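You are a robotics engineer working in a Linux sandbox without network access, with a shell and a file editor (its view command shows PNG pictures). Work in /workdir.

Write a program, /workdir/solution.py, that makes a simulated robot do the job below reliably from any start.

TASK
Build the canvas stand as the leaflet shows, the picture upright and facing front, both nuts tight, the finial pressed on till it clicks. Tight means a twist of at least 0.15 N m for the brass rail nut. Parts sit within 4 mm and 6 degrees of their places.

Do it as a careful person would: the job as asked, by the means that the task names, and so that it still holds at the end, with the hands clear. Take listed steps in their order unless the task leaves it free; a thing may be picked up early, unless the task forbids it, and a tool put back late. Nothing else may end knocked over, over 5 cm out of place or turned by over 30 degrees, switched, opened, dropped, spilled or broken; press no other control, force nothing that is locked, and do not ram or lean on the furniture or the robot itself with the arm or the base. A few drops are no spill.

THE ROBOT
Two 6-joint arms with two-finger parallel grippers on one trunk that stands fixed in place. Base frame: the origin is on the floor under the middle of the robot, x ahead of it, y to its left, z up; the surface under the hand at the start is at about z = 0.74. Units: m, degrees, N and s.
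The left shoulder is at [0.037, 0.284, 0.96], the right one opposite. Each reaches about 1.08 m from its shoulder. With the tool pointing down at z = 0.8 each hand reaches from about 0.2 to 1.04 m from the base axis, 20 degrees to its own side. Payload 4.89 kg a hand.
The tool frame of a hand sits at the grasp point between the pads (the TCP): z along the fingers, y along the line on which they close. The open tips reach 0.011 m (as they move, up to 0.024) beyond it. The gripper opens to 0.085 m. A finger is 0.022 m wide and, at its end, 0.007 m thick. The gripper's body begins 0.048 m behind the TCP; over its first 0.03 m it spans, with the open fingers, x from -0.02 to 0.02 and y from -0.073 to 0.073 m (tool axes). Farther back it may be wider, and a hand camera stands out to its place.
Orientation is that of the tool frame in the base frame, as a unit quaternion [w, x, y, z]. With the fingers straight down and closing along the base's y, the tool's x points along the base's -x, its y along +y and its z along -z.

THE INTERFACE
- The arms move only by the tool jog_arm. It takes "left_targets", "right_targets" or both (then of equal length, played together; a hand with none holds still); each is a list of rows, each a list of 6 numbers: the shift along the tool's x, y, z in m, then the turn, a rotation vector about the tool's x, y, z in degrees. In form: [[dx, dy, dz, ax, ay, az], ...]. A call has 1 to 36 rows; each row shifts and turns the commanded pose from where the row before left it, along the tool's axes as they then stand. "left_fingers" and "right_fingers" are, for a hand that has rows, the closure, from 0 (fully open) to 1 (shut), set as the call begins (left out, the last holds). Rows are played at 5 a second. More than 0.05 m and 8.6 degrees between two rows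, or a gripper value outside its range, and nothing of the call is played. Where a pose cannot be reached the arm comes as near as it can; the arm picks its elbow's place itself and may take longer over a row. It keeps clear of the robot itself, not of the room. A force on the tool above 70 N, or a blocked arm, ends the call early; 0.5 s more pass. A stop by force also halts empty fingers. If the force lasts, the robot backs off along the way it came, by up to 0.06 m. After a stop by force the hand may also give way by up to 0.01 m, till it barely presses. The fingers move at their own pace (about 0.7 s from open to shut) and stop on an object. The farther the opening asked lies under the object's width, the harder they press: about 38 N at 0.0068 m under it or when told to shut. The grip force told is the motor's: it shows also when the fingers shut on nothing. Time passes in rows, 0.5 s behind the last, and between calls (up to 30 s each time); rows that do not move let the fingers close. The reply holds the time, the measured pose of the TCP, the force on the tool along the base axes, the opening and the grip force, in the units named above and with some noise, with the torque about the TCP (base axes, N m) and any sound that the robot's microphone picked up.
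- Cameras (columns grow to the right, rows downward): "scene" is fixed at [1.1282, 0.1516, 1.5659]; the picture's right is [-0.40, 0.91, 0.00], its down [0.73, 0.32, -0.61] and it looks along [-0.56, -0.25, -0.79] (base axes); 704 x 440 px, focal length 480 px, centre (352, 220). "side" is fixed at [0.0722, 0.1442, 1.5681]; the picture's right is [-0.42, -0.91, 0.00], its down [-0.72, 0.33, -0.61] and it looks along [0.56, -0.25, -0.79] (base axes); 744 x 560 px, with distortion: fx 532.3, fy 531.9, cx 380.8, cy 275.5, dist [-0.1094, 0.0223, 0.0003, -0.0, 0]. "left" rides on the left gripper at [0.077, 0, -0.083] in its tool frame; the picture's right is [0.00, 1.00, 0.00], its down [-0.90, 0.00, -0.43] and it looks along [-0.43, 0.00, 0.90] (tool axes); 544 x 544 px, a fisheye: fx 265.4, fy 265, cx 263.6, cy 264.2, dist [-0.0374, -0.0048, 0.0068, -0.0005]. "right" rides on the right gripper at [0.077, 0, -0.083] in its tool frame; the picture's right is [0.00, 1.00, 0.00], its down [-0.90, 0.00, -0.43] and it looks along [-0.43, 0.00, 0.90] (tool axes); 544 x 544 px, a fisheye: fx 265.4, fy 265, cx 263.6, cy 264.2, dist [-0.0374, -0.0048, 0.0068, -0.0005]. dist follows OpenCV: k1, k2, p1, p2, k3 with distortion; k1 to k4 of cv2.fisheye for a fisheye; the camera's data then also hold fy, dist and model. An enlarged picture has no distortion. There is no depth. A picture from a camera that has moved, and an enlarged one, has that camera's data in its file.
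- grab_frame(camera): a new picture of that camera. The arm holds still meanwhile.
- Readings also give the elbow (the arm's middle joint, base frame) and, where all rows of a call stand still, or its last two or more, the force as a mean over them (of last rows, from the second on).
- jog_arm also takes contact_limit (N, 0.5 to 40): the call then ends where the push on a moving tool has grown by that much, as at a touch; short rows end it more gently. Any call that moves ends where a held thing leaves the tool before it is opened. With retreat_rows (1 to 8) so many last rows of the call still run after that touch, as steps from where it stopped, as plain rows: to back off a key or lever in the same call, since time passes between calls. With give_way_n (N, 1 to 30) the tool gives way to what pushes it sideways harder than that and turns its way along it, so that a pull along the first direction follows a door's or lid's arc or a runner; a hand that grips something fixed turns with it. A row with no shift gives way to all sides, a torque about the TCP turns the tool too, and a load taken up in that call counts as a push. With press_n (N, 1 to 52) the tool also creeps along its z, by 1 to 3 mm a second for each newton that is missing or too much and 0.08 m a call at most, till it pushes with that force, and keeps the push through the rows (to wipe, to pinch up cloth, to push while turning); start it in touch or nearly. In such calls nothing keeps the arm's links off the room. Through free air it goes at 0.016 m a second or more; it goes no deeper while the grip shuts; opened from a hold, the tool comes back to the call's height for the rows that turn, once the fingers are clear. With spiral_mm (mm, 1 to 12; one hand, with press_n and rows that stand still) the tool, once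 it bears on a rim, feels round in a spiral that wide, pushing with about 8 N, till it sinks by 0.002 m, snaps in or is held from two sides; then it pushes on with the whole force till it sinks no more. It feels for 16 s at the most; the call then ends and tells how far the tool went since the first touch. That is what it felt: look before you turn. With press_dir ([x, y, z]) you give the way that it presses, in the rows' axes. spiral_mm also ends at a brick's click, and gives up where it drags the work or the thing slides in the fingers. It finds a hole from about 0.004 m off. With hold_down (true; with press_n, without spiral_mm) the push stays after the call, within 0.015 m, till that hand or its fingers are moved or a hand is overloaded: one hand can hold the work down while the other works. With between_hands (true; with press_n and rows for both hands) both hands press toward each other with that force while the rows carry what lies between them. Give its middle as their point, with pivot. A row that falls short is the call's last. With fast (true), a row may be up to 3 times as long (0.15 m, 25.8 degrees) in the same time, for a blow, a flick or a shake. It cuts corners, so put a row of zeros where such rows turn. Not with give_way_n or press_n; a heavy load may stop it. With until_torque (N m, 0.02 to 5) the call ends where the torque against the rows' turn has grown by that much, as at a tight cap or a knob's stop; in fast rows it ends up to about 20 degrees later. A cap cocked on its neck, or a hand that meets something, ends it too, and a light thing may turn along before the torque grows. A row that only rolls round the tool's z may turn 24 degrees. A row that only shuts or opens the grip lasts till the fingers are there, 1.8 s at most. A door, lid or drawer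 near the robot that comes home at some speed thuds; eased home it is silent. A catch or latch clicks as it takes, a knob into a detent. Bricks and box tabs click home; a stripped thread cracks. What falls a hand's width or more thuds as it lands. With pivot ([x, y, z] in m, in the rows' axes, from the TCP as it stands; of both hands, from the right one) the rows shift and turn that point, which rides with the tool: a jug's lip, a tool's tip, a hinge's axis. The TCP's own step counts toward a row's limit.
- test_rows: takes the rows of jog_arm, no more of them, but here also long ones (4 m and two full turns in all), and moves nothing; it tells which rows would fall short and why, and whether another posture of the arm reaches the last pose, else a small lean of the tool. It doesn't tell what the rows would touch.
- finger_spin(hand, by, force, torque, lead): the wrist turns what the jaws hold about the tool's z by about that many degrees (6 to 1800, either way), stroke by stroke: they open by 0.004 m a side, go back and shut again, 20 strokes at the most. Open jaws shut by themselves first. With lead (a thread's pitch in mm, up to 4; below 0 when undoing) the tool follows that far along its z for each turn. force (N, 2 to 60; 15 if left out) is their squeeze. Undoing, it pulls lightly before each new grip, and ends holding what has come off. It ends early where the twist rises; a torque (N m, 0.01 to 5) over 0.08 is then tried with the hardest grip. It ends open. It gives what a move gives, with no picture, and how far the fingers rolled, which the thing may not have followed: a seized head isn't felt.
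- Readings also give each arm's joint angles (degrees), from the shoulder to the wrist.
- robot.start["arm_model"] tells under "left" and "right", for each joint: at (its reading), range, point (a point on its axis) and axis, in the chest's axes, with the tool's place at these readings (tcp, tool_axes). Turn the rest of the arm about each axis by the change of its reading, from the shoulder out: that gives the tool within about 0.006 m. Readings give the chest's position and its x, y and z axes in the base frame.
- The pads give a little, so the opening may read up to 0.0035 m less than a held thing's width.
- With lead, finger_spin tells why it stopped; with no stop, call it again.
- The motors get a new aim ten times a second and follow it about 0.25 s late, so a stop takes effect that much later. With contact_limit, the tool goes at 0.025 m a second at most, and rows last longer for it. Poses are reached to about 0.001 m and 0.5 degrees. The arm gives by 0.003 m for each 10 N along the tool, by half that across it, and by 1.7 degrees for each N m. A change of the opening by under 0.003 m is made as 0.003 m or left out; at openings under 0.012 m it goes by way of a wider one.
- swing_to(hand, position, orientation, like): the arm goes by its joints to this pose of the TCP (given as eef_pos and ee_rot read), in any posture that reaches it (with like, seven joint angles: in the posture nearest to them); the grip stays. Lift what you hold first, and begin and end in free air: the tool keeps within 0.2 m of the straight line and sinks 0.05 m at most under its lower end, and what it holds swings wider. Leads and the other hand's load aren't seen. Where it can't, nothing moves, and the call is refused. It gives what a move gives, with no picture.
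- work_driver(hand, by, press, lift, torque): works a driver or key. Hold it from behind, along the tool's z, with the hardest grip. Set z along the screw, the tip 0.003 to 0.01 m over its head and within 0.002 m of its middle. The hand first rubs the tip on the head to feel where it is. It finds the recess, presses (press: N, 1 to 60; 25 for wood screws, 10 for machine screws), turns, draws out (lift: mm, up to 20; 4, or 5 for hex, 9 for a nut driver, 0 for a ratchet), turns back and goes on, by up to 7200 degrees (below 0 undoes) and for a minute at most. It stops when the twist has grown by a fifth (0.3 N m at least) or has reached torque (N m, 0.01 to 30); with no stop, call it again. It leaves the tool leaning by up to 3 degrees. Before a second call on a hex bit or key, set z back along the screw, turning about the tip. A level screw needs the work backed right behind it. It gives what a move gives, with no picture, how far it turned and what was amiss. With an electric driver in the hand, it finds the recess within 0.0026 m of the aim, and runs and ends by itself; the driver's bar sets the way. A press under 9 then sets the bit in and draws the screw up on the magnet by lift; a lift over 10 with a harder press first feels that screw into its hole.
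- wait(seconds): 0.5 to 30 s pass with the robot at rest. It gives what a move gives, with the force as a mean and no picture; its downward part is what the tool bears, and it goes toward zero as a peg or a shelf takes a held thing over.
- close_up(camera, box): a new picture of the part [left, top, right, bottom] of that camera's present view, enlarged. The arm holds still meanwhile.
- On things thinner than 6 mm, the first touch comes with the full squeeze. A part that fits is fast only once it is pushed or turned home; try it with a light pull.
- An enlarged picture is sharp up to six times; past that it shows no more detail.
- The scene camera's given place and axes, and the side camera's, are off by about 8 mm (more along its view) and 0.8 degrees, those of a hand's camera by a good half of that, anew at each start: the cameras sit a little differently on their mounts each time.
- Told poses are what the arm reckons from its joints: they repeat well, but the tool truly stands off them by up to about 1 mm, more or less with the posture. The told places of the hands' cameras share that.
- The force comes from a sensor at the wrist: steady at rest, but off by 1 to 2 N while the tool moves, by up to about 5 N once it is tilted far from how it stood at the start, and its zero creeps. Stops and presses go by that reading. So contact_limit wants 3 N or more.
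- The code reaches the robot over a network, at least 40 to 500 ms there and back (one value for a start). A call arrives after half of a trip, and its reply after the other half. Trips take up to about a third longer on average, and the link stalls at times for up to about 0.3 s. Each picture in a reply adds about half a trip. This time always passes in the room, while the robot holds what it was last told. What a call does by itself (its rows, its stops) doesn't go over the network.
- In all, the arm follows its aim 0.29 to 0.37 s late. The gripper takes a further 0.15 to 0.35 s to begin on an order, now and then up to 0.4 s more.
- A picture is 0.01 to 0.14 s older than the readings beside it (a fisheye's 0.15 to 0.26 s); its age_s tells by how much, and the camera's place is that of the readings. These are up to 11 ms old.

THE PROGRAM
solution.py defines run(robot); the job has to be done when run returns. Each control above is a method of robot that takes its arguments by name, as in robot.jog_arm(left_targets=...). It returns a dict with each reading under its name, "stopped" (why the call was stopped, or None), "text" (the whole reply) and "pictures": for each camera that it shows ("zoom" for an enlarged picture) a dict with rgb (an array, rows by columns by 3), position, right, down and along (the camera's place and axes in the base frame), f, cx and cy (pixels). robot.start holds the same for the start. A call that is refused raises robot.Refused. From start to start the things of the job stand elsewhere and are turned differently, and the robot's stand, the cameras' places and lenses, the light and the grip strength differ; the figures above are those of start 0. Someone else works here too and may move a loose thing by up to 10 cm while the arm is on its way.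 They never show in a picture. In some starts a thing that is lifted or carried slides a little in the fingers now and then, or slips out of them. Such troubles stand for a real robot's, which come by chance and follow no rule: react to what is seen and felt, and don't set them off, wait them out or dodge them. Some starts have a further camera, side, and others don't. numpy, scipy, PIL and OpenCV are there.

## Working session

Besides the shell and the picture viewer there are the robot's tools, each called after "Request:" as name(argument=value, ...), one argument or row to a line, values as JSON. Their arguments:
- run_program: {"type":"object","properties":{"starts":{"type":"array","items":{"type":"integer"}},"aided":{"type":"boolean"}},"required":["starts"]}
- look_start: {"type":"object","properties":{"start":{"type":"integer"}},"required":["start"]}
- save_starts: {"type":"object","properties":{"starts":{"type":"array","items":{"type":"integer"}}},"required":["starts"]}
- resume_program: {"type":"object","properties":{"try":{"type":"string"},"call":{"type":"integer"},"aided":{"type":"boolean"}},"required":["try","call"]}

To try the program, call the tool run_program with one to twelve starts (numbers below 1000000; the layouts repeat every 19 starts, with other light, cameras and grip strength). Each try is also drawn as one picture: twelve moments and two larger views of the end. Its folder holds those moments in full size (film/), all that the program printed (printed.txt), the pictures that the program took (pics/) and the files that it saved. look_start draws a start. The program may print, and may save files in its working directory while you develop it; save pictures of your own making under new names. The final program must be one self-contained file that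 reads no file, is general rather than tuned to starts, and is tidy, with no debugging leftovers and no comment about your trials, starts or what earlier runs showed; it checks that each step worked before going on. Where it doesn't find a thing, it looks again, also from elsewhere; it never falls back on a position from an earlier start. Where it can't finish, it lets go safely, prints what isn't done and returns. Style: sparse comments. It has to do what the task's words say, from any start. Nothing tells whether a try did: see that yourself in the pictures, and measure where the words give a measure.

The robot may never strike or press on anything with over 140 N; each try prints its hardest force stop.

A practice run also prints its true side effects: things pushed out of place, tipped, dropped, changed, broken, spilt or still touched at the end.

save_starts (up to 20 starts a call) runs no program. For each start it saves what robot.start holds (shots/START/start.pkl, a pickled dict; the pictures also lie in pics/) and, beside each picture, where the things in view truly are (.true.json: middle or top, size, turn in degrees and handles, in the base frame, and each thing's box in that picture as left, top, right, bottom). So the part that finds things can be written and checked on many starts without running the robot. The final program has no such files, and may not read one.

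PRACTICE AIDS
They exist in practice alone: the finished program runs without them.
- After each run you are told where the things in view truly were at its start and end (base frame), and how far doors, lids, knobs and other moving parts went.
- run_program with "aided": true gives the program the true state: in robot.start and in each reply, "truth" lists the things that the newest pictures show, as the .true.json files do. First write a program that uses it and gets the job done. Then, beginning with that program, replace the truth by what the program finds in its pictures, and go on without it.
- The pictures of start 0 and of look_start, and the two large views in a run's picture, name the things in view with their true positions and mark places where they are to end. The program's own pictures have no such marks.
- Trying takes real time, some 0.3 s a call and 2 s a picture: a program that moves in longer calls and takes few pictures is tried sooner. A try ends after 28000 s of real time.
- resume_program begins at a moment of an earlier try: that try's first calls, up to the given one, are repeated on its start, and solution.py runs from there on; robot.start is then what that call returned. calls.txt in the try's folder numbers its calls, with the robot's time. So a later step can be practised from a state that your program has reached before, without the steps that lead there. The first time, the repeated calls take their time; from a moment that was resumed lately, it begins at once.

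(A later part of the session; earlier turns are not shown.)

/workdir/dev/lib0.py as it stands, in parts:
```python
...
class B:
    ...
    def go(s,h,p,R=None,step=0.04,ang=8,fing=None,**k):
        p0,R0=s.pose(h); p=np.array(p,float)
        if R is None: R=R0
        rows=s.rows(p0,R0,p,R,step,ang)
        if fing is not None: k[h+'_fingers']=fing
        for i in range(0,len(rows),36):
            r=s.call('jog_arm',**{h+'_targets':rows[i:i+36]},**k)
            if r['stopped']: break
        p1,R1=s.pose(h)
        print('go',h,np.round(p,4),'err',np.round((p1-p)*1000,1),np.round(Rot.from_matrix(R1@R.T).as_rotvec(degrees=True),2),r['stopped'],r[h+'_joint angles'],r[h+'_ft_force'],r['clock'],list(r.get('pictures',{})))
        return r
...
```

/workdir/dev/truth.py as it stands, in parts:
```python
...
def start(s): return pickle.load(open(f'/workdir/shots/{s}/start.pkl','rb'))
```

```bash
cd /workdir; df -h . | tail -1; mkdir -p src
cat > src/a_geometry.py <<'E'
"""Builds the canvas stand. Lengths are in mm, angles in degrees, poses are 4 x 4 matrices."""
import itertools
from collections import namedtuple

import cv2
import numpy as np
from scipy.linalg import eigh
from scipy.sparse.csgraph import shortest_path
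from scipy.spatial.transform import Rotation

inv, norm = np.linalg.inv, np.linalg.norm
X, Y, Z = np.eye(3)
SAME = np.eye(4)


class Trouble(Exception):
    """A step did not work."""


class Slipped(Trouble):
    """The part is not in the fingers."""


# Geometry

def unit(v):
    return v / norm(v, axis=-1, keepdims=True)


def moved(T, v):
    T = np.array(T)
    T[..., :3, 3] += v
    return T


def shift(x, y, z):
    return moved(SAME, (x, y, z))


def turn(x, y, z):
    T = np.eye(4)
    T[:3, :3] = Rotation.from_rotvec([x, y, z], degrees=True).as_matrix()
    return T


def twist(v):
    return moved(turn(*v[3:]), v[:3])


def offset(A, B):
    """The shift and the rotation vector from A to B, in A's axes."""
    D = inv(A) @ B
    return np.r_[D[:3, 3], Rotation.from_matrix(D[:3, :3]).as_rotvec(degrees=True)]


def frame(origin, z, y):
    z = unit(np.asarray(z, float))
    x = unit(np.cross(y, z))
    return np.r_[np.c_[x, np.cross(z, x), z, origin], [[0, 0, 0, 1]]]


def carry(T, points):
    return np.asarray(points, float) @ T[:3, :3].T + T[:3, 3]


def about(axis, angles):
    c, s = np.cos(np.radians(angles)), np.sin(np.radians(angles))
    i, j = (axis + 1) % 3, (axis + 2) % 3
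    R = np.tile(np.eye(3), (len(c), 1, 1))
    R[:, i, i], R[:, i, j], R[:, j, i], R[:, j, j] = c, -s, s, c
    return R


def heading(azimuth, elevation=0):
    a, e = np.radians([azimuth, elevation])
    return np.array([np.cos(a) * np.cos(e), np.sin(a) * np.cos(e), np.sin(e)])


class Solid(namedtuple('Solid', 'T half round')):
    """A box, or a cylinder along its z."""

    def at(self, T):
        return Solid(T @ self.T, self.half, self.round)

    def corners(self):
        if self.round:
            return carry(self.T, [self.half * (heading(a) + s * Z) for a in range(0, 360, 45) for s in (-1, 1)])
        return carry(self.T, self.half * list(itertools.product((-1, 1), repeat=3)))

    def balls(self):
        r = self.half.min()
        axes = [np.linspace(r - h, h - r, 1 + int(np.ceil(2 * (h - r) / max(12, 1.3 * r)))) for h in self.half]
        inner = np.array(list(itertools.product(*axes)))
        if self.round:
            inner = inner[norm(inner[:, :2], axis=1) <= self.half[0] - r + 2]
        return np.r_[np.c_[carry(self.T, inner), np.full(len(inner), r)], np.pad(self.corners(), ((0, 0), (0, 1)))]

    def distance(self, points):
        d = np.abs((points - self.T[:3, 3]) @ self.T[:3, :3])
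        if self.round:
            d = np.stack([np.hypot(d[..., 0], d[..., 1]), d[..., 2]], -1) - self.half[1:]
        else:
            d = d - self.half
        return norm(np.maximum(d, 0), axis=-1) + np.minimum(d.max(-1), 0)

    def hides(self, eye, points, grow):
        o, d, half = (eye - self.T[:3, 3]) @ self.T[:3, :3], (points - eye) @ self.T[:3, :3] + 1e-9, self.half + grow
        ends = (-half - o) / d, (half - o) / d
        enter, leave = np.minimum(*ends).max(1), np.maximum(*ends).min(1)
        if self.round:
            a = (d[:, :2] ** 2).sum(1)
            mid = -(d[:, :2] @ o[:2]) / a
            span = np.sqrt(np.maximum(mid ** 2 - (o[:2] @ o[:2] - half[0] ** 2) / a, 0))
            enter, leave = np.maximum(enter, mid - span), np.minimum(leave, mid + span)
        return (enter < leave) & (enter < 1) & (leave > 0)


def box(xs, ys, zs, T=SAME):
    ends = np.array([xs, ys, zs], float)
    return Solid(T @ shift(*ends.mean(1)), np.abs(ends[:, 1] - ends[:, 0]) / 2, False)


def rod(a, b, r):
    a, b = np.array([a, b], float)
    return Solid(frame((a + b) / 2, b - a, [0.31, 0.87, 0.38]), np.array([r, r, norm(b - a) / 2]), True)


def clearance(solids, points, radii, cap=30.0):
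    """For each row of balls, the smallest gap to the solids."""
    gaps = np.full(points.shape[:2], cap)
    low, high = points - (radii + cap)[:, None], points + (radii + cap)[:, None]
    lowest, highest = low.min(1), high.max(1)
    for solid in solids:
        span = np.abs(solid.T[:3, :3]) @ solid.half
        a, b = solid.T[:3, 3] - span, solid.T[:3, 3] + span
        rows = np.flatnonzero(((lowest < b) & (highest > a)).all(1))
        if len(rows):
            i, j = np.nonzero(((low[rows] < b) & (high[rows] > a)).all(2))
            i = rows[i]
            gaps[i, j] = np.minimum(gaps[i, j], solid.distance(points[i, j]) - radii[j])
    return gaps.min(1)


class Body:
    """A pose relative to a parent."""

    def __init__(self, T, parent=None):
        self.T, self.parent = T, parent

    def chain(self, tools):
        parent = tools.get(self.parent, self.parent)
        links = parent.chain(tools) if parent else []
        return links + [(self, links[-1][1] @ self.T if links else self.T)]

    @property
    def pose(self):
        return self.chain({})[-1][1]

    def put(self, pose, parent):
        self.T, self.parent = inv(parent.pose) @ pose, parent
E
cat > src/b_parts.py <<'E'
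# The parts: the edges that a camera sees, their solids, how they can lie and how they can be gripped

BEAM = shift(0, 32.1, 51.7) @ turn(-10, 0, 0)
SPAN, MORTISE, PLATE = 82.0, 34.0, 16.0
PEG_LEVEL, LEDGE_LEVEL, RAIL_LEVEL, CLAMP_LEVEL, MAST_LEVEL = 52.5, 60.0, 185.0, 256.0, 287.5
ALONG_X, ALONG_Y = frame((0, 0, 0), X, Z), frame((0, 0, 0), -Y, Z)
Grip = namedtuple('Grip', 'T width cost')


def fingertip(width):
    return np.sqrt(57.5 ** 2 - (min(width, 86) / 2 - 5.5) ** 2) - 33


def rectangle(w, d, x=0, y=0):
    return [(x - w / 2, y - d / 2), (x + w / 2, y - d / 2), (x + w / 2, y + d / 2), (x - w / 2, y + d / 2)]


def circle(r, x=0, y=0, sides=16):
    return [(x, y) + heading(a)[:2] * r / np.cos(np.pi / sides) for a in np.arange(sides) * 360 / sides]


class Shape:
    def __init__(self, name, spins=1, warm=True):
        """spins is how often the part repeats about its z, 0 for a round one."""
        self.name, self.spins, self.warm = name, spins, warm
        self.edges, self.solids, self.grips, self.rests = [], [], [], []

    def line(self, a, b, n1, n2, T=SAME, smooth=False, count=None):
        a, b = np.array([a, b], float)
        count = count or int(np.clip(norm(b - a) / 3, 1, 24))
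        axes = np.array([unit(b - a), n1, n2]) @ T[:3, :3].T
        for t in (np.arange(count) + 0.7) / (count + 0.4):
            self.edges.append(np.r_[carry(T, a + (b - a) * t), axes.ravel(), smooth])

    def rim(self, outline, z, up=1, T=SAME, hole=False):
        for a, b in zip(outline, outline[1:] + outline[:1]):
            side = up * Z if hole else unit(np.array([b[1] - a[1], a[0] - b[0], 0.0]))
            self.line([*a, z], [*b, z], up * Z, side, T)

    def hole(self, outline, z0, z1, T=SAME):
        self.rim(outline, z0, -1, T, True)
        self.rim(outline, z1, 1, T, True)

    def prism(self, outline, z0, z1, T=SAME):
        self.rim(outline, z0, -1, T)
        self.rim(outline, z1, 1, T)
        sides = unit(np.cross(np.pad(np.roll(outline, -1, 0) - outline, ((0, 0), (0, 1))), Z))
        for p, n1, n2 in zip(outline, sides, np.roll(sides, 1, 0)):
            self.line([*p, z0], [*p, z1], n1, n2, T)

    def lathe(self, profile, T=SAME):
        for (r0, z0), (r1, z1) in zip(profile, profile[1:]):
            slope = np.degrees(np.arctan2(r0 - r1, z1 - z0))
            for a in range(0, 360, 15):
                self.line(heading(a) * r0 + z0 * Z, heading(a) * r1 + z1 * Z, heading(a - 7.5, slope),
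                          heading(a + 7.5, slope), T, True, int(np.clip((z1 - z0) / 3, 1, 6)))

    def drum(self, r, z0, z1, T=SAME):
        self.lathe([(r, z0), (r, z1)], T)
        sides = 16 if r < 10 else 24
        self.rim(circle(r, sides=sides), z0, -1, T)
        self.rim(circle(r, sides=sides), z1, 1, T)
        self.solids.append(rod(z0 * Z, z1 * Z, r).at(T))

    def grip(self, point, across, down, width, tilts, cost=0.0):
        """The fingers come along down, tilted about across, and reach as far as point."""
        for tilt, side in itertools.product(tilts, (1, -1)):
            T = frame(point, down, across) @ turn(0, tilt, 0)
            corner = -11 * np.clip(tilt / 30, -1, 1)
            rise = (11 - abs(corner)) * abs(np.sin(np.radians(tilt)))
            T = moved(T @ shift(-corner, 0, -fingertip(width)), -rise * np.asarray(down)) @ turn(0, 0, 90 - 90 * side)
            self.grips.append(Grip(T, width, cost(T) if callable(cost) else cost + abs(tilt) / 45))

    def finish(self, *ups):
        self.edges = np.array(self.edges)
        inside = np.min([s.distance(self.edges[:, :3]) for s in self.solids], 0) < -1
        self.edges = np.random.default_rng(0).permutation(self.edges[~inside])
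        self.balls = np.concatenate([s.balls() for s in self.solids])
        self.corners = np.concatenate([s.corners() for s in self.solids])
        self.middle = (self.corners.min(0) + self.corners.max(0)) / 2
        self.radius = norm(self.corners - self.middle, axis=1).max()
        for up in ups:
            T = inv(frame(self.middle, up, Y if abs(up[1]) < 0.5 else Z))
            self.rests.append(shift(0, 0, -carry(T, self.corners)[:, 2].min()) @ T)
        return self


def foot_shape():
    s = Shape('foot')
    s.rim(rectangle(215.6, 179.4), 15.2)
    s.prism(rectangle(204, 33.5), -38, 0, BEAM)
    for x, w, d in ((-SPAN, 18.4, 14.4), (0, 22.5, 12.5), (SPAN, 18.4, 14.4)):
        s.rim(rectangle(w, d, x), 0, 1, BEAM, True)
    s.rim(circle(30.3, 0, -56.1, 32), 24)
    s.rim(circle(24.5, 0, -56.1, 32), 24, hole=True)
    s.solids = [box((-108, 108), (-90, 90), (0, PLATE)), box((-102, 102), (-16.75, 16.75), (-38, 0), BEAM),
                rod((0, -56.1, PLATE), (0, -56.1, 24), 30.3)]
    return s.finish(Z)


def bar_shape(name, w, d, taper, level, neck, pin, top, holds):
    s = Shape(name, 2)
    s.prism([(-w, 2), (w, 2), (w, taper), (neck, level), (-neck, level), (-w, taper)], -d, d, ALONG_Y)
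    s.rim(rectangle(2 * w - 4, 2 * d - 4), 0, -1)
    s.lathe([(pin, level + 1), (pin, top - 2)])
    s.rim(circle(pin - 1, sides=8), top)
    s.solids = [box((-w, w), (-d, d), (2, taper)), box((-neck, neck), (-d, d), (taper - 2, level)),
                box((2 - w, w - 2), (2 - d, d - 2), (0, 4)), rod(level * Z, top * Z, pin)]
    for (across, down, width, depth), side, (k, z) in itertools.product(
            ((X, Y, 2 * w, d), (Y, X, 2 * d, w)), (1, -1), enumerate(holds)):
        # The camera should look toward the end that goes in.
        s.grip(z * Z + side * down * (depth - 2), across, side * down, width, (0, 15, -15, 30, -30, 45, -45),
               lambda T: 0.25 * k + 0.8 * (T[2, 0] > 0) + 1.5 * abs(T[2, 2] + 0.5))
    return s


def upright_shape():
    s = bar_shape('upright', 9, 7, 176.5, RAIL_LEVEL, 5.5, 2.9, 210, (110, 135, 90, 160))
    s.hole(circle(3.22, 0, PEG_LEVEL, 8), -7, 7, ALONG_Y)
    return s.finish(Y, X)


def mast_shape():
    return bar_shape('mast', 11, 6, 280.5, MAST_LEVEL, 7.25, 3.5, 298, (222, 240, 260, 150, 100)).finish(Y, X)


def peg_shape():
    s = Shape('peg', 0)
    s.drum(7.5, 0, 18)
    s.lathe([(3, 19), (3, 34.5)])
    s.rim(circle(1.8, sides=8), 37)
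    s.solids.append(rod(18 * Z, 37 * Z, 3))
    for a in range(0, 360, 30):
        side, across = heading(a), heading(a + 90)
        for tilt in (55, 47):
            s.grip(1.3 * Z + side * (6.2 - 22 * np.cos(np.radians(tilt))), across, -Z, 15, [-tilt])
            s.grip(6.2 * side + (16.5 - 22 * np.cos(np.radians(tilt))) * Z, across, side, 15, [-tilt])
        s.grip(6.2 * side + 9 * Z, across, side, 15, [0])
        s.grip(4 * Z, across, -Z, 15, [0])
    return s.finish(Z, X)


def ledge_shape():
    s = Shape('ledge')
    s.prism([(-41, 0), (16, 0), (16, 16), (-34.5, 16), (-34.5, 23), (-41, 23)], -104, 104, ALONG_X)
    for x, w, d in ((-SPAN, 19.2, 15.2), (0, 23.2, 13.2), (SPAN, 19.2, 15.2)):
        s.hole(rectangle(w, d, x), 0, 16)
    s.solids = [box((-104, 104), (-41, 16), (0, 16)), box((-104, 104), (-41, -34.5), (14, 23))]
    for x in (0, 20, -20):
        s.grip((x, -37.75, 16.6), Y, -Z, 6.5, [0], 0.5 + abs(x) / 30)
        s.grip((x, -12.5, 3), Y, -Z, 57, (0, 20, -20), abs(x) / 30)
    return s.finish(Z)


def rail_shape():
    s = Shape('rail', 2)
    s.prism(rectangle(200, 28), 0, 14)
    for outline in (circle(3.6, -SPAN, 0, 8), rectangle(23, 13.1), circle(3.6, SPAN, 0, 8)):
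        s.hole(outline, 0, 14)
    s.solids = [box((-100, 100), (-14, 14), (0, 14))]
    for x in (0, 25, -25, 50, -50):
        s.grip((x, 0, 2), Y, -Z, 28, (0, 15, -15, 30, -30, 45, -45), abs(x) / 40)
    return s.finish(Z)


def nut_shape():
    s = Shape('nut', 0)
    s.drum(13.25, 3.6, 15)
    s.lathe([(10, 0), (10, 3.6)])
    s.hole(circle(3.25, sides=12), 0, 15)
    s.solids.append(rod(0 * Z, 4 * Z, 10))
    for a in range(0, 180, 15):
        s.grip(4 * Z, heading(a), -Z, 26.3, [0])
        s.grip(3 * Z, heading(a), -Z, 26.3, (20, -20, 40, -40))
    return s.finish(Z)


def canvas_shape():
    s = Shape('canvas')
    s.prism(rectangle(130, 16), 0, 180)
    s.solids = [box((-65, 65), (-8, 8), (0, 180))]
    for x in (36, -36, 46, -46):
        s.grip((x, 0, 157), Y, -Z, 16, (0, 20, -20, 40, -40), abs(x) / 40)
    s.finish(Z)
    s.rests[0] = shift(0, 0, 8) @ s.rests[0]
    return s


def block_shape():
    s = Shape('block')
    s.solids = [box((-40, 40), (-35, 35), (0, 8)), box((-40, 40), (9, 22), (8, 32)), box((-40, 40), (-22, -9), (8, 32))]
    s.rim(rectangle(80, 70), 8)
    return s.finish(Z)


def clamp_shape():
    s = Shape('clamp')
    s.prism([(-41, -7), (-35, -7), (-35, 0), (9, 0), (9, -7), (15, -7), (15, 18), (-41, 18)], -26, 26, ALONG_X)
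    s.hole(rectangle(23.2, 13.2), 0, 18)
    s.solids = [box((-26, 26), (-41, 15), (0, 18)), box((-26, 26), (-41, -35), (-7, 2)), box((-26, 26), (9, 15), (-7, 2))]
    s.grip((0, -6, 3), X, -Z, 52, (0, 15, -15, 30, -30))
    s.grip((0, -13, 0), Y, -Z, 56, (0, 15, -15, 30, -30), 0.3)
    return s.finish(Z)


def pot_shape():
    s = Shape('pot', 0, False)
    s.drum(22.5, 0, 50)
    s.rim(circle(20.5, sides=24), 50, hole=True)
    for a in range(0, 180, 20):
        s.grip(20 * Z, heading(a), -Z, 45, (0, 20, -20, 40, -40))
    return s.finish(Z)


def finial_shape():
    s = Shape('finial', 0)
    s.lathe([(12.2, 0), (12.2, 16), (11, 20), (8, 23.5)])
    s.rim(circle(12.2, sides=24), 0, -1)
    s.solids = [rod(0 * Z, 16 * Z, 12.2), rod(12 * Z, 23.5 * Z, 8)]
    for a in range(0, 180, 15):
        s.grip(3 * Z, heading(a), -Z, 24.2, (0, 20, -20, 40, -40))
    return s.finish(Z)


def leaflet_shape():
    s = Shape('leaflet')
    board = shift(0, -96.5, 0) @ turn(62, 0, 0)
    s.rim(rectangle(420, 300, 0, 150), 0, 1, board)
    s.solids = [box((-210, 210), (0, 300), (-40, 0), board), box((-210, 210), (30, 96.5), (0, 235))]
    s.finish(Z)
    s.rests[0] = SAME
    return s


SHAPES = {s.name: s for s in (foot_shape(), leaflet_shape(), canvas_shape(), block_shape(), ledge_shape(), mast_shape(),
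                              rail_shape(), upright_shape(), clamp_shape(), pot_shape(), nut_shape(), finial_shape(),
                              peg_shape())}


class Thing(Body):
    def __init__(self, shape, T, parent):
        super().__init__(T, parent)
        self.shape = shape

    def solids(self, pose=None):
        pose = self.pose if pose is None else pose
        return [s.at(pose) for s in self.shape.solids]

    @property
    def middle(self):
        return carry(self.pose, self.shape.middle)
E
cat > dev/build.py <<'E'
import glob,sys,os
os.chdir('/workdir')
def core(): return '\n\n'.join(open(f).read().rstrip()+'\n' for f in sorted(glob.glob('src/*.py')))
def load():
    import types
    m=types.ModuleType('sol'); sys.modules['sol']=m
    for f in sorted(glob.glob('src/*.py')): exec(compile(open(f).read(),f,'exec'),m.__dict__)
    return m
if __name__=='__main__':
    s=core()
    for f in sys.argv[1:]: s+='\n\n'+(open(f).read() if os.path.exists(f) else f)+'\n'
    open('solution.py','w').write(s); print(len(s.splitlines()),'lines')
E
python3 - <<'E'
import sys,time; sys.path.insert(0,'dev')
import build,truth,numpy as np
t=time.time(); m=build.load(); print(time.time()-t)
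for n,s in m.SHAPES.items(): print(n,len(s.edges),len(s.balls),len(s.grips),s.middle)
for k in (0,1,5,14,17,1000,5003):
    st=truth.start(k); print(k,st['chest position'],st['left_eef_pos'],st['right_eef_pos'],st['left_ee_rot'])
    for h in('left','right'):
        p=st['pictures'][h]; print('   ',{a:(np.round(b,4).tolist() if a!='model' else b) for a,b in p.items() if a in('f','fy','cx','cy','dist')})
E
```

```text
/dev/vda        252G  1.8G   80G   3% /
0.4812166690826416
foot 370 344 0 [ 0.          0.         27.30430349]
leaflet 96 242 0 [  0.           0.         123.05270767]
canvas 212 173 40 [ 0.  0. 90.]
block 94 101 0 [ 0.  0. 16.]
ledge 378 137 24 [  0.  -12.5  11.5]
mast 222 100 280 [  0.   0. 149.]
rail 224 59 70 [0. 0. 7.]
upright 332 81 224 [  0.   0. 105.]
clamp 292 64 20 [  0.  -13.    5.5]
pot 216 18 90 [ 0.  0. 25.]
nut 168 42 120 [0.0000000e+00 8.8817842e-16 7.5000000e+00]
finial 192 40 120 [0.0000000e+00 8.8817842e-16 1.1750000e+01]
peg 304 37 144 [ 0.   0.  18.5]
0 [-0.0, 0.0, 0.9602] [0.6321, 0.1876, 1.0527] [0.4358, -0.353, 0.9875] [0.001, 0.0, 1.0, 0.0]
    {'f': 265.4, 'cx': 263.6, 'cy': 264.2, 'fy': 265.0, 'dist': [-0.0374, -0.0048, 0.0068, -0.0005]}
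    {'f': 265.4, 'cx': 263.6, 'cy': 264.2, 'fy': 265.0, 'dist': [-0.0374, -0.0048, 0.0068, -0.0005]}
1 [-0.0, 0.0001, 0.96] [0.5774, 0.1728, 0.9967] [0.647, -0.3776, 1.0442] [0.0, -0.001, 1.0, 0.0]
    {'f': 265.4, 'cx': 263.6, 'cy': 264.2, 'fy': 265.0, 'dist': [-0.0374, -0.0048, 0.0068, -0.0005]}
    {'f': 265.4, 'cx': 263.6, 'cy': 264.2, 'fy': 265.0, 'dist': [-0.0374, -0.0048, 0.0068, -0.0005]}
5 [-0.0002, -0.0002, 0.96] [0.6256, 0.1512, 1.0618] [0.57, -0.4268, 1.0427] [0.0, 0.0, 1.0, 0.0]
    {'f': 265.4, 'cx': 263.6, 'cy': 264.2, 'fy': 265.0, 'dist': [-0.0374, -0.0048, 0.0068, -0.0005]}
    {'f': 265.4, 'cx': 263.6, 'cy': 264.2, 'fy': 265.0, 'dist': [-0.0374, -0.0048, 0.0068, -0.0005]}
14 [0.0001, -0.0, 0.96] [0.5829, 0.2174, 1.0647] [0.5402, -0.1497, 1.0942] [0.001, 0.0, 1.0, 0.0]
    {'f': 265.4, 'cx': 263.6, 'cy': 264.2, 'fy': 265.0, 'dist': [-0.0374, -0.0048, 0.0068, -0.0005]}
    {'f': 265.4, 'cx': 263.6, 'cy': 264.2, 'fy': 265.0, 'dist': [-0.0374, -0.0048, 0.0068, -0.0005]}
17 [0.0001, 0.0, 0.9599] [0.5806, 0.1748, 1.0752] [0.6211, -0.2051, 1.0373] [0.0, 0.0, 1.0, 0.0]
    {'f': 265.4, 'cx': 263.6, 'cy': 264.2, 'fy': 265.0, 'dist': [-0.0374, -0.0048, 0.0068, -0.0005]}
    {'f': 265.4, 'cx': 263.6, 'cy': 264.2, 'fy': 265.0, 'dist': [-0.0374, -0.0048, 0.0068, -0.0005]}
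1000 [-0.0001, -0.0, 0.96] [0.6081, 0.1687, 0.9967] [0.6727, -0.3495, 1.0697] [0.0, 0.0, 1.0, 0.0]
    {'f': 265.4, 'cx': 263.6, 'cy': 264.2, 'fy': 265.0, 'dist': [-0.0374, -0.0048, 0.0068, -0.0005]}
    {'f': 265.4, 'cx': 263.6, 'cy': 264.2, 'fy': 265.0, 'dist': [-0.0374, -0.0048, 0.0068, -0.0005]}
5003 [-0.0, 0.0, 0.9599] [0.6439, 0.3409, 1.0928] [0.7152, -0.288, 0.9924] [0.0, 0.0, 1.0, 0.0]
    {'f': 265.4, 'cx': 263.6, 'cy': 264.2, 'fy': 265.0, 'dist': [-0.0374, -0.0048, 0.0068, -0.0005]}
    {'f': 265.4, 'cx': 263.6, 'cy': 264.2, 'fy': 265.0, 'dist': [-0.0374, -0.0048, 0.0068, -0.0005]}
```

```bash
cd /workdir; cat > src/c_arm.py <<'E'
# The arms: kinematics, clearance, routes and moves

DOWN = np.diag([-1.0, 1, -1])
MOUNT = frame((76.8, 0, -83), heading(180, 64.5), -heading(0, 25.5))
MOUNT = frame(MOUNT[:3, 3], MOUNT[:3, 2], np.cross(MOUNT[:3, 2], Y))
JOINT_RANGE = np.array([[-120, 120], [-70, 105], [10, 158], [-58, 265], [12, 168], [-170, 170]])
JOINT_LEVER = np.array([12, 12, 8, 5, 5, 3])
LINK_RADII = np.array([62, 58, 62, 48, 42, 42, 42])


def gripper(width):
    """The hand's solids in the tool frame, the camera last."""
    w, tip, solids = width / 2, fingertip(width), []
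    for s in (1, -1):
        solids += [box((-11, 11), (s * w, s * (w + 7)), (tip - 37.5, tip)),
                   box((-7.5, 7.5), (s * (w + 7), s * (w + 13.5)), (tip - 43, tip - 7))]
        root, heel, knee = (w + 7, tip - 43), (w + 26, tip - 49), (58, -65 - width / 4)
        for a, b, wide, thick in ((root, heel, 13.5, 7), (heel, knee, 13.5, 9), (knee, (30, -92), 13.5, 9),
                                  (root, (13, -80), 19.5, 7)):
            a, b = np.array([(0, s * a[0], a[1]), (0, s * b[0], b[1])])
            solids.append(box((-wide, wide), (-thick, thick), (-3, norm(b - a) + 3), frame(a, b - a, np.cross(b - a, X))))
    return solids + [box((-21, 21), (-23, 23), (-88, -48)), box((-21, 21), (-44, 44), (-112, -71)),
                     rod(-205 * Z, -102 * Z, 40), box((-58, -25), (-19, 19), (-124, -82)),
                     box((28, 72), (-13, 13), (-130, -106)), box((65, 103), (-14, 14), (-117, -82))]


class Arm(Body):
    def __init__(self, cell, name, side):
        super().__init__(SAME)
        self.cell, self.name, self.side = cell, name, side
        self.lens = Body(MOUNT, self)
        self.fisheye = cell.robot.start['pictures'][name]
        self.held, self.grasp = None, None
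        self.base = np.array([60.0, 420 * side, 960])
        self.read(cell.robot.start)
        self.rest = self.solve(frame((400, 480 * side, 1230), -Z, Y))[0]

    def read(self, reply):
        w, x, y, z = reply[self.name + '_ee_rot']
        self.T = shift(*np.multiply(reply[self.name + '_eef_pos'], 1000))
        self.T[:3, :3] = Rotation.from_quat([x, y, z, w]).as_matrix()
        self.q = np.delete(reply[self.name + '_joint angles'], 2)
        self.width = reply[self.name + '_gripper_width'] * 1000
        self.squeeze = reply[self.name + '_grasp_force']
        self.force = np.array(reply[self.name + '_ft_force'])

    def posture(self, q):
        """The tool poses and the ends of the links for rows of joint angles."""
        q, s = np.atleast_2d(q), self.side
        pan = about(2, -s * q[:, 0])
        out = s * pan[:, :, 1]
        elbow = self.base + 425 * (pan @ about(1, q[:, 1]))[:, :, 2]
        wrist = elbow + 392 * (pan @ about(1, q[:, 1] + q[:, 2]))[:, :, 2]
        F = pan @ about(1, q[:, 1] + q[:, 2] - q[:, 3])
        knuckle = wrist - 134 * out
        hand = knuckle + 100 * F[:, :, 0]
        T = np.tile(SAME, (len(q), 1, 1))
        T[:, :3, :3] = F @ about(0, s * (q[:, 4] - 90)) @ about(2, s * q[:, 5]) @ DOWN
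        z = T[:, :3, 2]
        T[:, :3, 3] = hand + 242 * z
        links = [(self.base - 165 * out, self.base), (self.base - 138 * out, elbow - 138 * out),
                 (elbow - 165 * out, elbow + 15 * out), (elbow, wrist), (wrist + 25 * out, knuckle),
                 (knuckle - 25 * F[:, :, 0], hand), (hand - 30 * z, hand + 40 * z)]
        return T, np.moveaxis(np.array(links), 2, 0)

    def solve(self, T):
        """Rows of joint angles for tool poses, NaN where there are none."""
        T, s = np.reshape(T, (-1, 4, 4)), self.side
        hand = T[:, :3, 3] - 242 * T[:, :3, 2] - self.base
        with np.errstate(invalid='ignore'):
            pan = np.degrees(np.arctan2(hand[:, 1], hand[:, 0]) + np.arcsin(s * 134 / norm(hand[:, :2], axis=1)))
            back = about(2, -pan)
            R, hand = back @ T[:, :3, :3] @ DOWN, (back @ hand[:, :, None])[:, :, 0]
            pitch = np.arctan2(R[:, 0, 2], R[:, 2, 2])
            x, z = hand[:, 0] - 100 * np.cos(pitch), hand[:, 2] + 100 * np.sin(pitch)
            bend = np.arccos((x ** 2 + z ** 2 - 425 ** 2 - 392 ** 2) / (2 * 425 * 392))
            lean = np.arctan2(x, z) - np.arctan2(392 * np.sin(bend), 425 + 392 * np.cos(bend))
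            q = np.c_[-s * pan, np.degrees(np.c_[lean, bend, lean + bend - pitch,
                                                 np.pi / 2 - s * np.arcsin(np.clip(R[:, 1, 2], -1, 1)),
                                                 s * np.arctan2(R[:, 1, 0], R[:, 1, 1])])]
            q[:, 3] = (q[:, 3] + 77) % 360 - 77
            q[~((q >= JOINT_RANGE[:, 0]) & (q <= JOINT_RANGE[:, 1])).all(1)] = np.nan
        return q

    def solids(self, q=None, width=None):
        T, links = self.posture(self.q if q is None else q)
        rods = [rod(a - 0.7 * r * unit(b - a), b + 0.7 * r * unit(b - a), r) for (a, b), r in zip(links[0], LINK_RADII)]
        return rods + [s.at(self.T if q is None else T[0]) for s in gripper(self.width if width is None else width)]

    def outline(self, width, load=None):
        """Balls that fill the hand, and the load given as (shape, pose in the hand)."""
        balls = [s.balls() for s in gripper(width)]
        if load:
            balls.append(np.c_[carry(load[1], load[0].balls[:, :3]), load[0].balls[:, 3]])
        return np.concatenate(balls)

    def room(self, q, balls, solids):
        """The gap to the solids, less a reserve for the links; far below zero for rows without a posture."""
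        q = np.atleast_2d(q)
        gaps, ok = np.full(len(q), -99.0), np.isfinite(q).all(1)
        if not ok.any():
            return gaps
        T, links = self.posture(q[ok])
        hand = balls[:, :3] @ T[:, :3, :3].transpose(0, 2, 1) + T[:, None, :3, 3]
        spots = [(k, t) for k, n in enumerate((0, 12, 5, 12, 6, 5, 4)) for t in np.linspace(0, 1, n)]
        k, t = np.array(spots).T
        k = k.astype(int)
        arm = links[:, k, 0] + t[:, None] * (links[:, k, 1] - links[:, k, 0])
        gap = clearance(solids, np.concatenate([hand, arm], 1), np.r_[balls[:, 3], LINK_RADII[k] + 10])
        for k in range(4):
            a, d = links[:, k, :1], links[:, k, 1:] - links[:, k, :1]
            rel = hand[:, ::3] - a
            rel -= d * np.clip((rel * d).sum(2, keepdims=True) / (d * d).sum(2, keepdims=True), 0, 1)
            gap = np.minimum(gap, (norm(rel, axis=2) - balls[::3, 3]).min(1) - LINK_RADII[k] - 15)
        gaps[ok] = gap
        return gaps

    def effort(self, q):
        """Grows near the ends of the joints' ranges."""
        spare = np.minimum(q - JOINT_RANGE[:, 0], JOINT_RANGE[:, 1] - q)
        return (np.maximum(1 - spare / 18, 0) ** 2).sum(-1)

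    def route(self, goal, margin=20):
        balls = self.outline(self.width, self.held and (self.held.shape, self.held.T))
        solids = self.cell.obstacles(self.held) + self.cell.other(self).solids()
        ends = np.array([self.q, goal])
        slack = self.room(ends, balls, solids)

        def free(q):
            away = norm((q[:, None] - ends) * JOINT_LEVER, axis=2)
            return self.room(q, balls, solids) >= np.minimum((slack - 2 + 0.08 * away).min(1), margin)

        def between(a, b):
            return np.linspace(a, b, 2 + int(norm((b - a) * JOINT_LEVER) / 12))

        lifted = self.solve([moved(T, up * Z) @ shift(0, 0, -back) for T in self.posture(ends)[0]
                             for up in (0, 50, 130, 250) for back in (0, 60, 150) if up or back])
        rng = np.random.default_rng(0)
        for count in (0, 30, 150):
            mix = rng.dirichlet((0.6, 0.6, 0.6), count) @ np.r_[ends, [self.rest]]
            nodes = np.r_[lifted, [self.rest], np.clip(mix + rng.normal(0, 18, mix.shape), *JOINT_RANGE.T)]
            nodes = np.r_[ends, nodes[free(nodes)]]
            p = self.posture(nodes)[0][:, :3, 3]
            steps = np.abs(nodes[:, None] - nodes)
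            cost = np.maximum(norm(p[:, None] - p, axis=2) / 42, steps.max(2) / 8) + steps.sum(2) / 60 + 1.5
            proven = set()
            for _ in range(60 + 2 * count):
                before = shortest_path(cost, indices=1, return_predecessors=True)[1]
                if before[0] < 0:
                    break
                path = [0]
                while path[-1] != 1:
                    path.append(before[path[-1]])
                for i, j in zip(path, path[1:]):
                    if (i, j) not in proven and not free(between(nodes[i], nodes[j])).all():
                        cost[i, j] = cost[j, i] = 0
                        break
                    proven.add((i, j))
                else:
                    return [between(nodes[i], nodes[j]) for i, j in zip(path, path[1:])]
        raise Trouble('no free way for the %s arm' % self.name)

    def call(self, tool, **arguments):
        reply = self.cell.call(tool, **arguments)
        if self.held and (self.width < self.grasp.width - 4.5 or self.squeeze < 4):
            self.held.put(self.held.pose, self.cell.table)
            self.held = None
            raise Slipped('the part left the fingers')
        return reply

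    def play(self, poses, **options):
        """Goes through the poses, a row each, and tells whether it was stopped."""
        rows = [(offset(a, b) * np.repeat([0.001, 1], 3)).tolist() for a, b in zip([self.T] + poses, poses)]
        return any(self.call('jog_arm', **{self.name + '_targets': rows[i:i + 36]}, **options)['stopped']
                   for i in range(0, len(rows), 36))

    def line(self, goal, step=25, settle=0, **options):
        v = offset(self.T, goal)
        count = int(np.ceil(max(norm(v[:3]) / step, norm(v[3:]) / min(7, step / 2), 1)))
        return self.play([self.T @ twist(v * k / count) for k in range(1, count + 1)] + [goal] * settle, **options)

    def travel(self, q, settle=2):
        for _ in range(4):
            if np.abs(self.q - q).max() < 1.5:
                return
            poses = []
            for leg in self.route(q):
                fine = self.posture(np.linspace(leg[0], leg[-1], 2 * len(leg)))[0]
                last = poses[-1] if poses else self.T
                for T, ahead in zip(fine, fine[1:]):
                    v = offset(last, ahead)
                    if norm(v[:3]) > 46 or norm(v[3:]) > 8.3:
                        poses.append(last := T)
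                poses += [fine[-1]] * 2
            self.play(poses + poses[-1:] * (settle - 1))
        if np.abs(self.q - q).max() > 3:
            raise Trouble('the %s arm did not get where it was sent' % self.name)

    def fingers(self, width):
        closure = float(np.clip(1 - width / 85.5, 0, 1))
        self.call('jog_arm', **{self.name + '_targets': [[0] * 6], self.name + '_fingers': closure})
E
sed -i 's/^MOUNT = frame((76.8, 0, -83), heading(180, 64.5), -heading(0, 25.5))$/MOUNT = frame((76.8, 0, -83), heading(180, 64.5), -heading(0, 25.5))/; /^MOUNT = frame(MOUNT/d' src/c_arm.py
cat > src/d_vision.py <<'E'
# Vision: the parts' edges are matched to enlarged pictures of the hand cameras

Match = namedtuple('Match', 'points across miss weight good')
Score = namedtuple('Score', 'share worst count')


def facing(edges, eye):
    """Which edge samples show from the eye, given in the part's frame; also for rows of eyes."""
    far = norm(eye - edges[:, :3].mean(0), axis=-1, keepdims=True)
    f1, f2 = (eye @ n.T - (n * edges[:, :3]).sum(1) for n in (edges[:, 6:9], edges[:, 9:12]))
    return np.where(edges[:, 12] > 0, (f1 > 0) != (f2 > 0), np.maximum(f1, f2) > 0.15 * far)


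def hidden(eye, points, solids, grow):
    out = np.zeros(len(points), bool)
    if len(points):
        middle = points.mean(0)
        spread, ray = norm(points - middle, axis=1).max(), middle - eye
        for solid in solids:
            rel = solid.T[:3, 3] - eye
            if norm(rel - ray * np.clip(rel @ ray / (ray @ ray), 0, 1)) < spread + norm(solid.half) + 2:
                out |= solid.hides(eye, points, grow)
    return out


class View:
    def __init__(self, arm, picture, tools, hands):
        """tools maps each arm to its tool pose at that moment, and hands lists the robot's solids."""
        self.arm, self.tools, self.hands = arm, tools, hands
        tools[arm].T = frame(np.multiply(picture['position'], 1000), picture['along'], picture['down']) @ inv(MOUNT)
        self.f, self.centre = picture['f'], np.array([picture['cx'], picture['cy']]) - 0.5
        self.rgb = cv2.GaussianBlur(np.asarray(picture['rgb'], np.float32), (0, 0), 1.0)
        self.size = np.array(self.rgb.shape[1::-1])
        self.slopes = [cv2.Sobel(self.rgb, cv2.CV_32F, *d, scale=1 / 8) for d in ((1, 0), (0, 1))]
        self.faint = 0.8 + 2.2 * np.median(norm(self.slopes[0][::3, ::3], axis=2))

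    @property
    def camera(self):
        return self.tools[self.arm].T @ self.arm.lens.T

    def project(self, points):
        p = carry(inv(self.camera), points)
        return self.centre + self.f * p[..., :2] / np.maximum(p[..., 2:], 1e-3)

    def inside(self, uv, border=0):
        return ((uv >= border) & (uv <= self.size - 1 - border)).all(-1)

    def sample(self, image, points, outside=0):
        uv = self.project(points)
        u, v = np.moveaxis(np.clip(uv + 0.5, 0, self.size - 1).astype(int), -1, 0)
        return np.where(self.inside(uv), image[v, u], outside)

    def warmth(self):
        r, b = self.rgb[..., 0], self.rgb[..., 2]
        return (r - b) / (r + b + 10)

    def visible(self, thing, around):
        T, eye = thing.chain(self.tools)[-1][1], self.camera[:3, 3]
        edges = thing.shape.edges[facing(thing.shape.edges, carry(inv(T), eye))]
        edges = edges[self.inside(self.project(carry(T, edges[:, :3])), 6)]
        points = carry(T, edges[:, :3])
        others = [s for t in around if t is not thing for s in t.solids(t.chain(self.tools)[-1][1])]
        return edges[~(hidden(eye, points, thing.solids(T), -0.6) | hidden(eye, points, others, 0.3)
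                       | hidden(eye, points, self.hands, 1.5))]

    def match(self, T, edges, reach):
        """For each edge sample, the nearest like edge in the picture within reach."""
        points = carry(T, edges[:, :3])
        along = edges[:, 3:6] @ T[:3, :3].T
        across = unit(np.cross(points - self.camera[:3, 3], along))
        uv = self.project(points)
        tangent = unit(self.project(points + 0.1 * along) - uv)
        normal = tangent[:, ::-1] * [1, -1]
        scale = 10 * ((self.project(points + 0.1 * across) - uv) * normal).sum(1)
        span = np.maximum(reach * np.abs(scale), 2.5)[:, None]
        pitch = np.maximum(span / 16, 0.5)
        steps = np.arange(-17, 18) * pitch
        grid = (uv[:, None] + steps[..., None] * normal[:, None]).astype(np.float32)
        gx, gy = (sum(cv2.remap(g, grid + k * tangent[:, None].astype(np.float32), None, cv2.INTER_LINEAR)
                      for k in (-1.5, 0, 1.5)) / 3 for g in self.slopes)
        nx, ny = normal.T[:, :, None, None]
        strength, skew = norm(gx * nx + gy * ny, axis=2), norm(gy * nx - gx * ny, axis=2)
        a, b, c = strength[:, :-2], strength[:, 1:-1], strength[:, 2:]
        steps = steps[:, 1:-1]
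        peak = (b >= a) & (b > c) & (b > self.faint) & (b > 1.6 * skew[:, 1:-1]) & (np.abs(steps) <= span)
        appeal = peak * np.sqrt(np.minimum(b, 12 * self.faint)) * np.exp(-1.2 * (steps / span) ** 2)
        best = np.arange(len(edges)), appeal.argmax(1)
        a, b, c, found = a[best], b[best], c[best], peak[best]
        miss = (steps[best] + 0.5 * pitch[:, 0] * (a - c) / np.minimum(a - 2 * b + c, -1e-6)) * found / scale
        weight = found * np.minimum(b / (3 * self.faint), 1) / (0.3 ** 2 + (0.6 / scale) ** 2)
        return Match(points, across, miss, weight, found & (np.abs(miss) < np.hypot(0.5, 1.0 / scale)))

    def prepare(self, known, cool):
        """Maps the distance to the edges, by direction, that the known things don't account for."""
        gx, gy = self.slopes
        xx, yy, xy = (gx * gx).sum(2), (gy * gy).sum(2), (gx * gy).sum(2)
        angle, strength = 0.5 * np.arctan2(2 * xy, xx - yy), np.sqrt(np.hypot(xx - yy, 2 * xy))
        parts = [np.int16(40 * strength * f(angle)) for f in (np.cos, np.sin)]
        edges = cv2.Canny(*parts, 50 * self.faint, 80 * self.faint, L2gradient=True)
        self.covered, eye = np.zeros(edges.shape, np.uint8), self.camera[:3, 3]
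        covers = list(self.hands)
        for thing in known:
            T = thing.chain(self.tools)[-1][1]
            covers += thing.solids(T)[thing.shape.name == 'foot':]
            shown = self.visible(thing, ())
            ends = [self.project(carry(T, shown[:, :3] + s * shown[:, 3:6])) for s in (-5, 5)]
            cv2.polylines(edges, list(np.stack(ends, 1).round().astype(np.int32)), False, 0, 5)
        for solid in covers:
            if ((solid.corners() - eye) @ self.camera[:3, 2]).min() > 8:
                corners = np.clip(self.project(solid.corners()), -9999, 9999).round().astype(np.int32)
                cv2.fillConvexPoly(self.covered, cv2.convexHull(corners), 1)
        self.covered = cv2.dilate(self.covered, np.ones((3, 3))) > 0
        self.warm = cv2.dilate(np.uint8((self.warmth() > cool) & ~self.covered), np.ones((3, 3)))
        sector = np.degrees(angle) + 90
        self.field = np.array([cv2.distanceTransform(
            np.uint8((edges == 0) | self.covered | (np.abs((sector - 22.5 * k + 90) % 180 - 90) > 20)), cv2.DIST_L2, 3)
            for k in range(8)])
        self.field[:, self.covered] = -1

    def rate(self, edges, poses, tolerance):
        """For each pose, about the share of the edges that the picture bears out."""
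        edges, M = edges.astype(np.float32), (inv(self.camera) @ poses)[:, :3].astype(np.float32)
        p, t = M[:, :, :3] @ edges[:, :3].T + M[:, :, 3:], M[:, :, :3] @ edges[:, 3:6].T
        depth = np.maximum(p[:, 2], 1)
        x, y = p[:, 0] / depth, p[:, 1] / depth
        sector = np.rint(np.arctan2(t[:, 1] - y * t[:, 2], t[:, 0] - x * t[:, 2]) * (8 / np.pi)).astype(np.int32) % 8
        u, v = (np.rint(c + self.f * w).astype(np.int32) for c, w in zip(self.centre.tolist(), (x, y)))
        gap = self.field[sector, np.clip(v, 0, self.size[1] - 1), np.clip(u, 0, self.size[0] - 1)]
        unknown = (gap < 0) | (u < 0) | (v < 0) | (u >= self.size[0]) | (v >= self.size[1])
        worth = np.where(unknown, 0.2, np.maximum(1 - gap * depth / (self.f * tolerance), 0))
        shown = facing(edges, -(M[:, None, :, 3] @ M[:, :, :3])[:, 0])
        return (worth * shown).sum(1) / (shown.sum(1) + 1)

    def best(self, shape, poses, keep):
        """Narrows the poses down to the likeliest ones, with their ratings."""
        upward = np.maximum(shape.edges[:, 6:9] @ poses[0, 2, :3], shape.edges[:, 9:12] @ poses[0, 2, :3])
        edges = shape.edges[(upward > 0.3) | (shape.edges[:, 12] > 0)]
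        for count, tolerance, left in ((40 if shape.spins else 150, 7, 4000), (400, 5, keep)):
            rating = np.concatenate([self.rate(edges[:count], poses[i:i + 2000], tolerance)
                                     for i in range(0, len(poses), 2000)])
            order = np.argsort(-rating)[:left]
            poses, rating = poses[order], rating[order]
        return list(zip(rating, poses))

    def search(self, shape, rest, spots):
        """The likeliest poses of a part that lies like rest on one of the spots."""
        core = carry(rest, shape.balls[shape.balls[:, 3] > 0, :3])
        core = core[np.linspace(0, len(core) - 1, min(len(core), 12)).astype(int)]
        middle = carry(rest, shape.middle)
        spots = spots[self.inside(self.project(spots + middle))]
        steps = 1 if not shape.spins and abs(rest[2, 2]) > 0.99 else 4 * int(np.clip(shape.radius / 3.5, 6, 45))
        poses = []
        for yaw in np.arange(steps) * 360 / steps:
            R, places = turn(0, 0, yaw), spots
            if shape.warm:
                misses = np.zeros(len(places))
                for point in carry(R, core):
                    misses += 1 - self.sample(self.warm, places + point, 0.5)
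                    keep = misses <= 0.25 * len(core)
                    places, misses = places[keep], misses[keep]
            poses.append(moved(np.tile(R @ rest, (len(places), 1, 1)), places))
        poses = np.concatenate(poses)
        return self.best(shape, poses, 300) if len(poses) else []


class Knob:
    """Lets a fit move a body about a pivot; sigma holds the likely shifts and turns along the pivot's axes."""

    def __init__(self, body, sigma, pivot=SAME):
        self.body, self.sigma, self.pivot, self.start = body, np.maximum(sigma, 1e-3), pivot, body.T

    def value(self):
        return offset(self.start @ self.pivot, self.body.T @ self.pivot)

    def add(self, v):
        self.body.T = self.body.T @ self.pivot @ twist(v) @ inv(self.pivot)


def lying(thing, play=8, lift=0.5, tilt=0.1):
    """The knob of a part on a level top."""
    spin = 0 if not thing.shape.spins and abs(thing.pose[2, 2]) > 0.9 else np.degrees(play / thing.shape.radius)
    return Knob(thing, [play, play, lift, tilt, tilt, spin], inv(thing.pose) @ shift(*thing.middle))


def fit(views, things, knobs, around, reaches=(4, 3, 2, 1.3, 0.9, 0.9)):
    """Turns the knobs till the things' edges lie on the pictures' edges, and scores each thing."""
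    columns = {k.body: (slice(6 * i, 6 * i + 6), k) for i, k in enumerate(knobs)}
    sigma = np.concatenate([k.sigma for k in knobs])
    for n, reach in enumerate(reaches):
        if n % 3 == 0:
            shown = [(v, t, v.visible(t, around)) for v in views for t in things]
        blocks = []
        for view, thing, edges in shown:
            if len(edges) < 3:
                continue
            m = view.match(thing.chain(view.tools)[-1][1], edges, reach)
            J = np.zeros((len(edges), len(sigma)))
            for sign, body in ((1, thing), (-1, view.arm.lens)):
                for link, T in body.chain(view.tools):
                    if link in columns:
                        F = T @ columns[link][1].pivot
                        spin = np.radians(np.cross(m.points - F[:3, 3], m.across))
                        J[:, columns[link][0]] += sign * np.c_[m.across @ F[:3, :3], spin @ F[:3, :3]]
            blocks.append((J, m.miss, m.weight, m.good, np.full(len(J), things.index(thing))))
        if not blocks:
            return {thing: Score(0, 0, 0) for thing in things}
        J, miss, weight, good, owner = map(np.concatenate, zip(*blocks))
        prior, change = np.concatenate([k.value() for k in knobs]), np.zeros(len(sigma))
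        for width in (0.7, 0.5, 0.4, 0.3, 0.3):
            w = weight / (1 + ((miss - J @ change) / (width * max(reach, 1.5))) ** 2) ** 2
            change = np.linalg.solve(J.T @ (J * w[:, None]) + np.diag(sigma ** -2), J.T @ (w * miss) - prior / sigma ** 2)
        for where, knob in columns.values():
            knob.add(change[where])
    scores = {}
    for i, thing in enumerate(things):
        mine, worst = owner == i, 1.0
        if thing in columns and (columns[thing][1].sigma > 1.4).any():
            where, knob = columns[thing]
            A = (J[mine, where] * knob.sigma / knob.sigma[:3].max())[:, knob.sigma > 1.4]
            worst = eigh(A[good[mine]].T @ A[good[mine]], A.T @ A + 0.3 * np.eye(A.shape[1]), eigvals_only=True)[0]
        scores[thing] = Score(good[mine].sum() / (mine.sum() + 2), worst, good[mine].sum())
    return scores
E
python3 - <<'E'
import sys,time; sys.path.insert(0,'dev')
import build,truth,numpy as np,glob,os
m=build.load()
class C: pass
D=[]
for k in os.listdir('shots'):
    st=truth.start(k); c=C(); c.robot=C(); c.robot.start=st
    for h,s in(('left',1),('right',-1)):
        a=m.Arm(c,h,s); p=st['pictures'][h]
        told=m.frame(np.multiply(p['position'],1000),p['along'],p['down'])
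        D.append(np.r_[m.offset(a.T,told@m.inv(m.MOUNT)),m.offset(a.T,a.posture(a.q)[0][0]),a.solve(a.T)[0]-a.q])
np.set_printoptions(precision=2,suppress=True,linewidth=200)
print(np.mean(D,0)); print(np.std(D,0)); print(m.MOUNT,a.rest,len(a.outline(20)))
E
```

```text
Traceback (most recent call last):
  File "<stdin>", line 11, in <module>
  File "src/c_arm.py", line 63, in posture
    return T, np.moveaxis(np.array(links), 2, 0)
                          ~~~~~~~~^^^^^^^
ValueError: setting an array element with a sequence. The requested array has an inhomogeneous shape after 2 dimensions. The detected shape was (7, 2) + inhomogeneous part.
```

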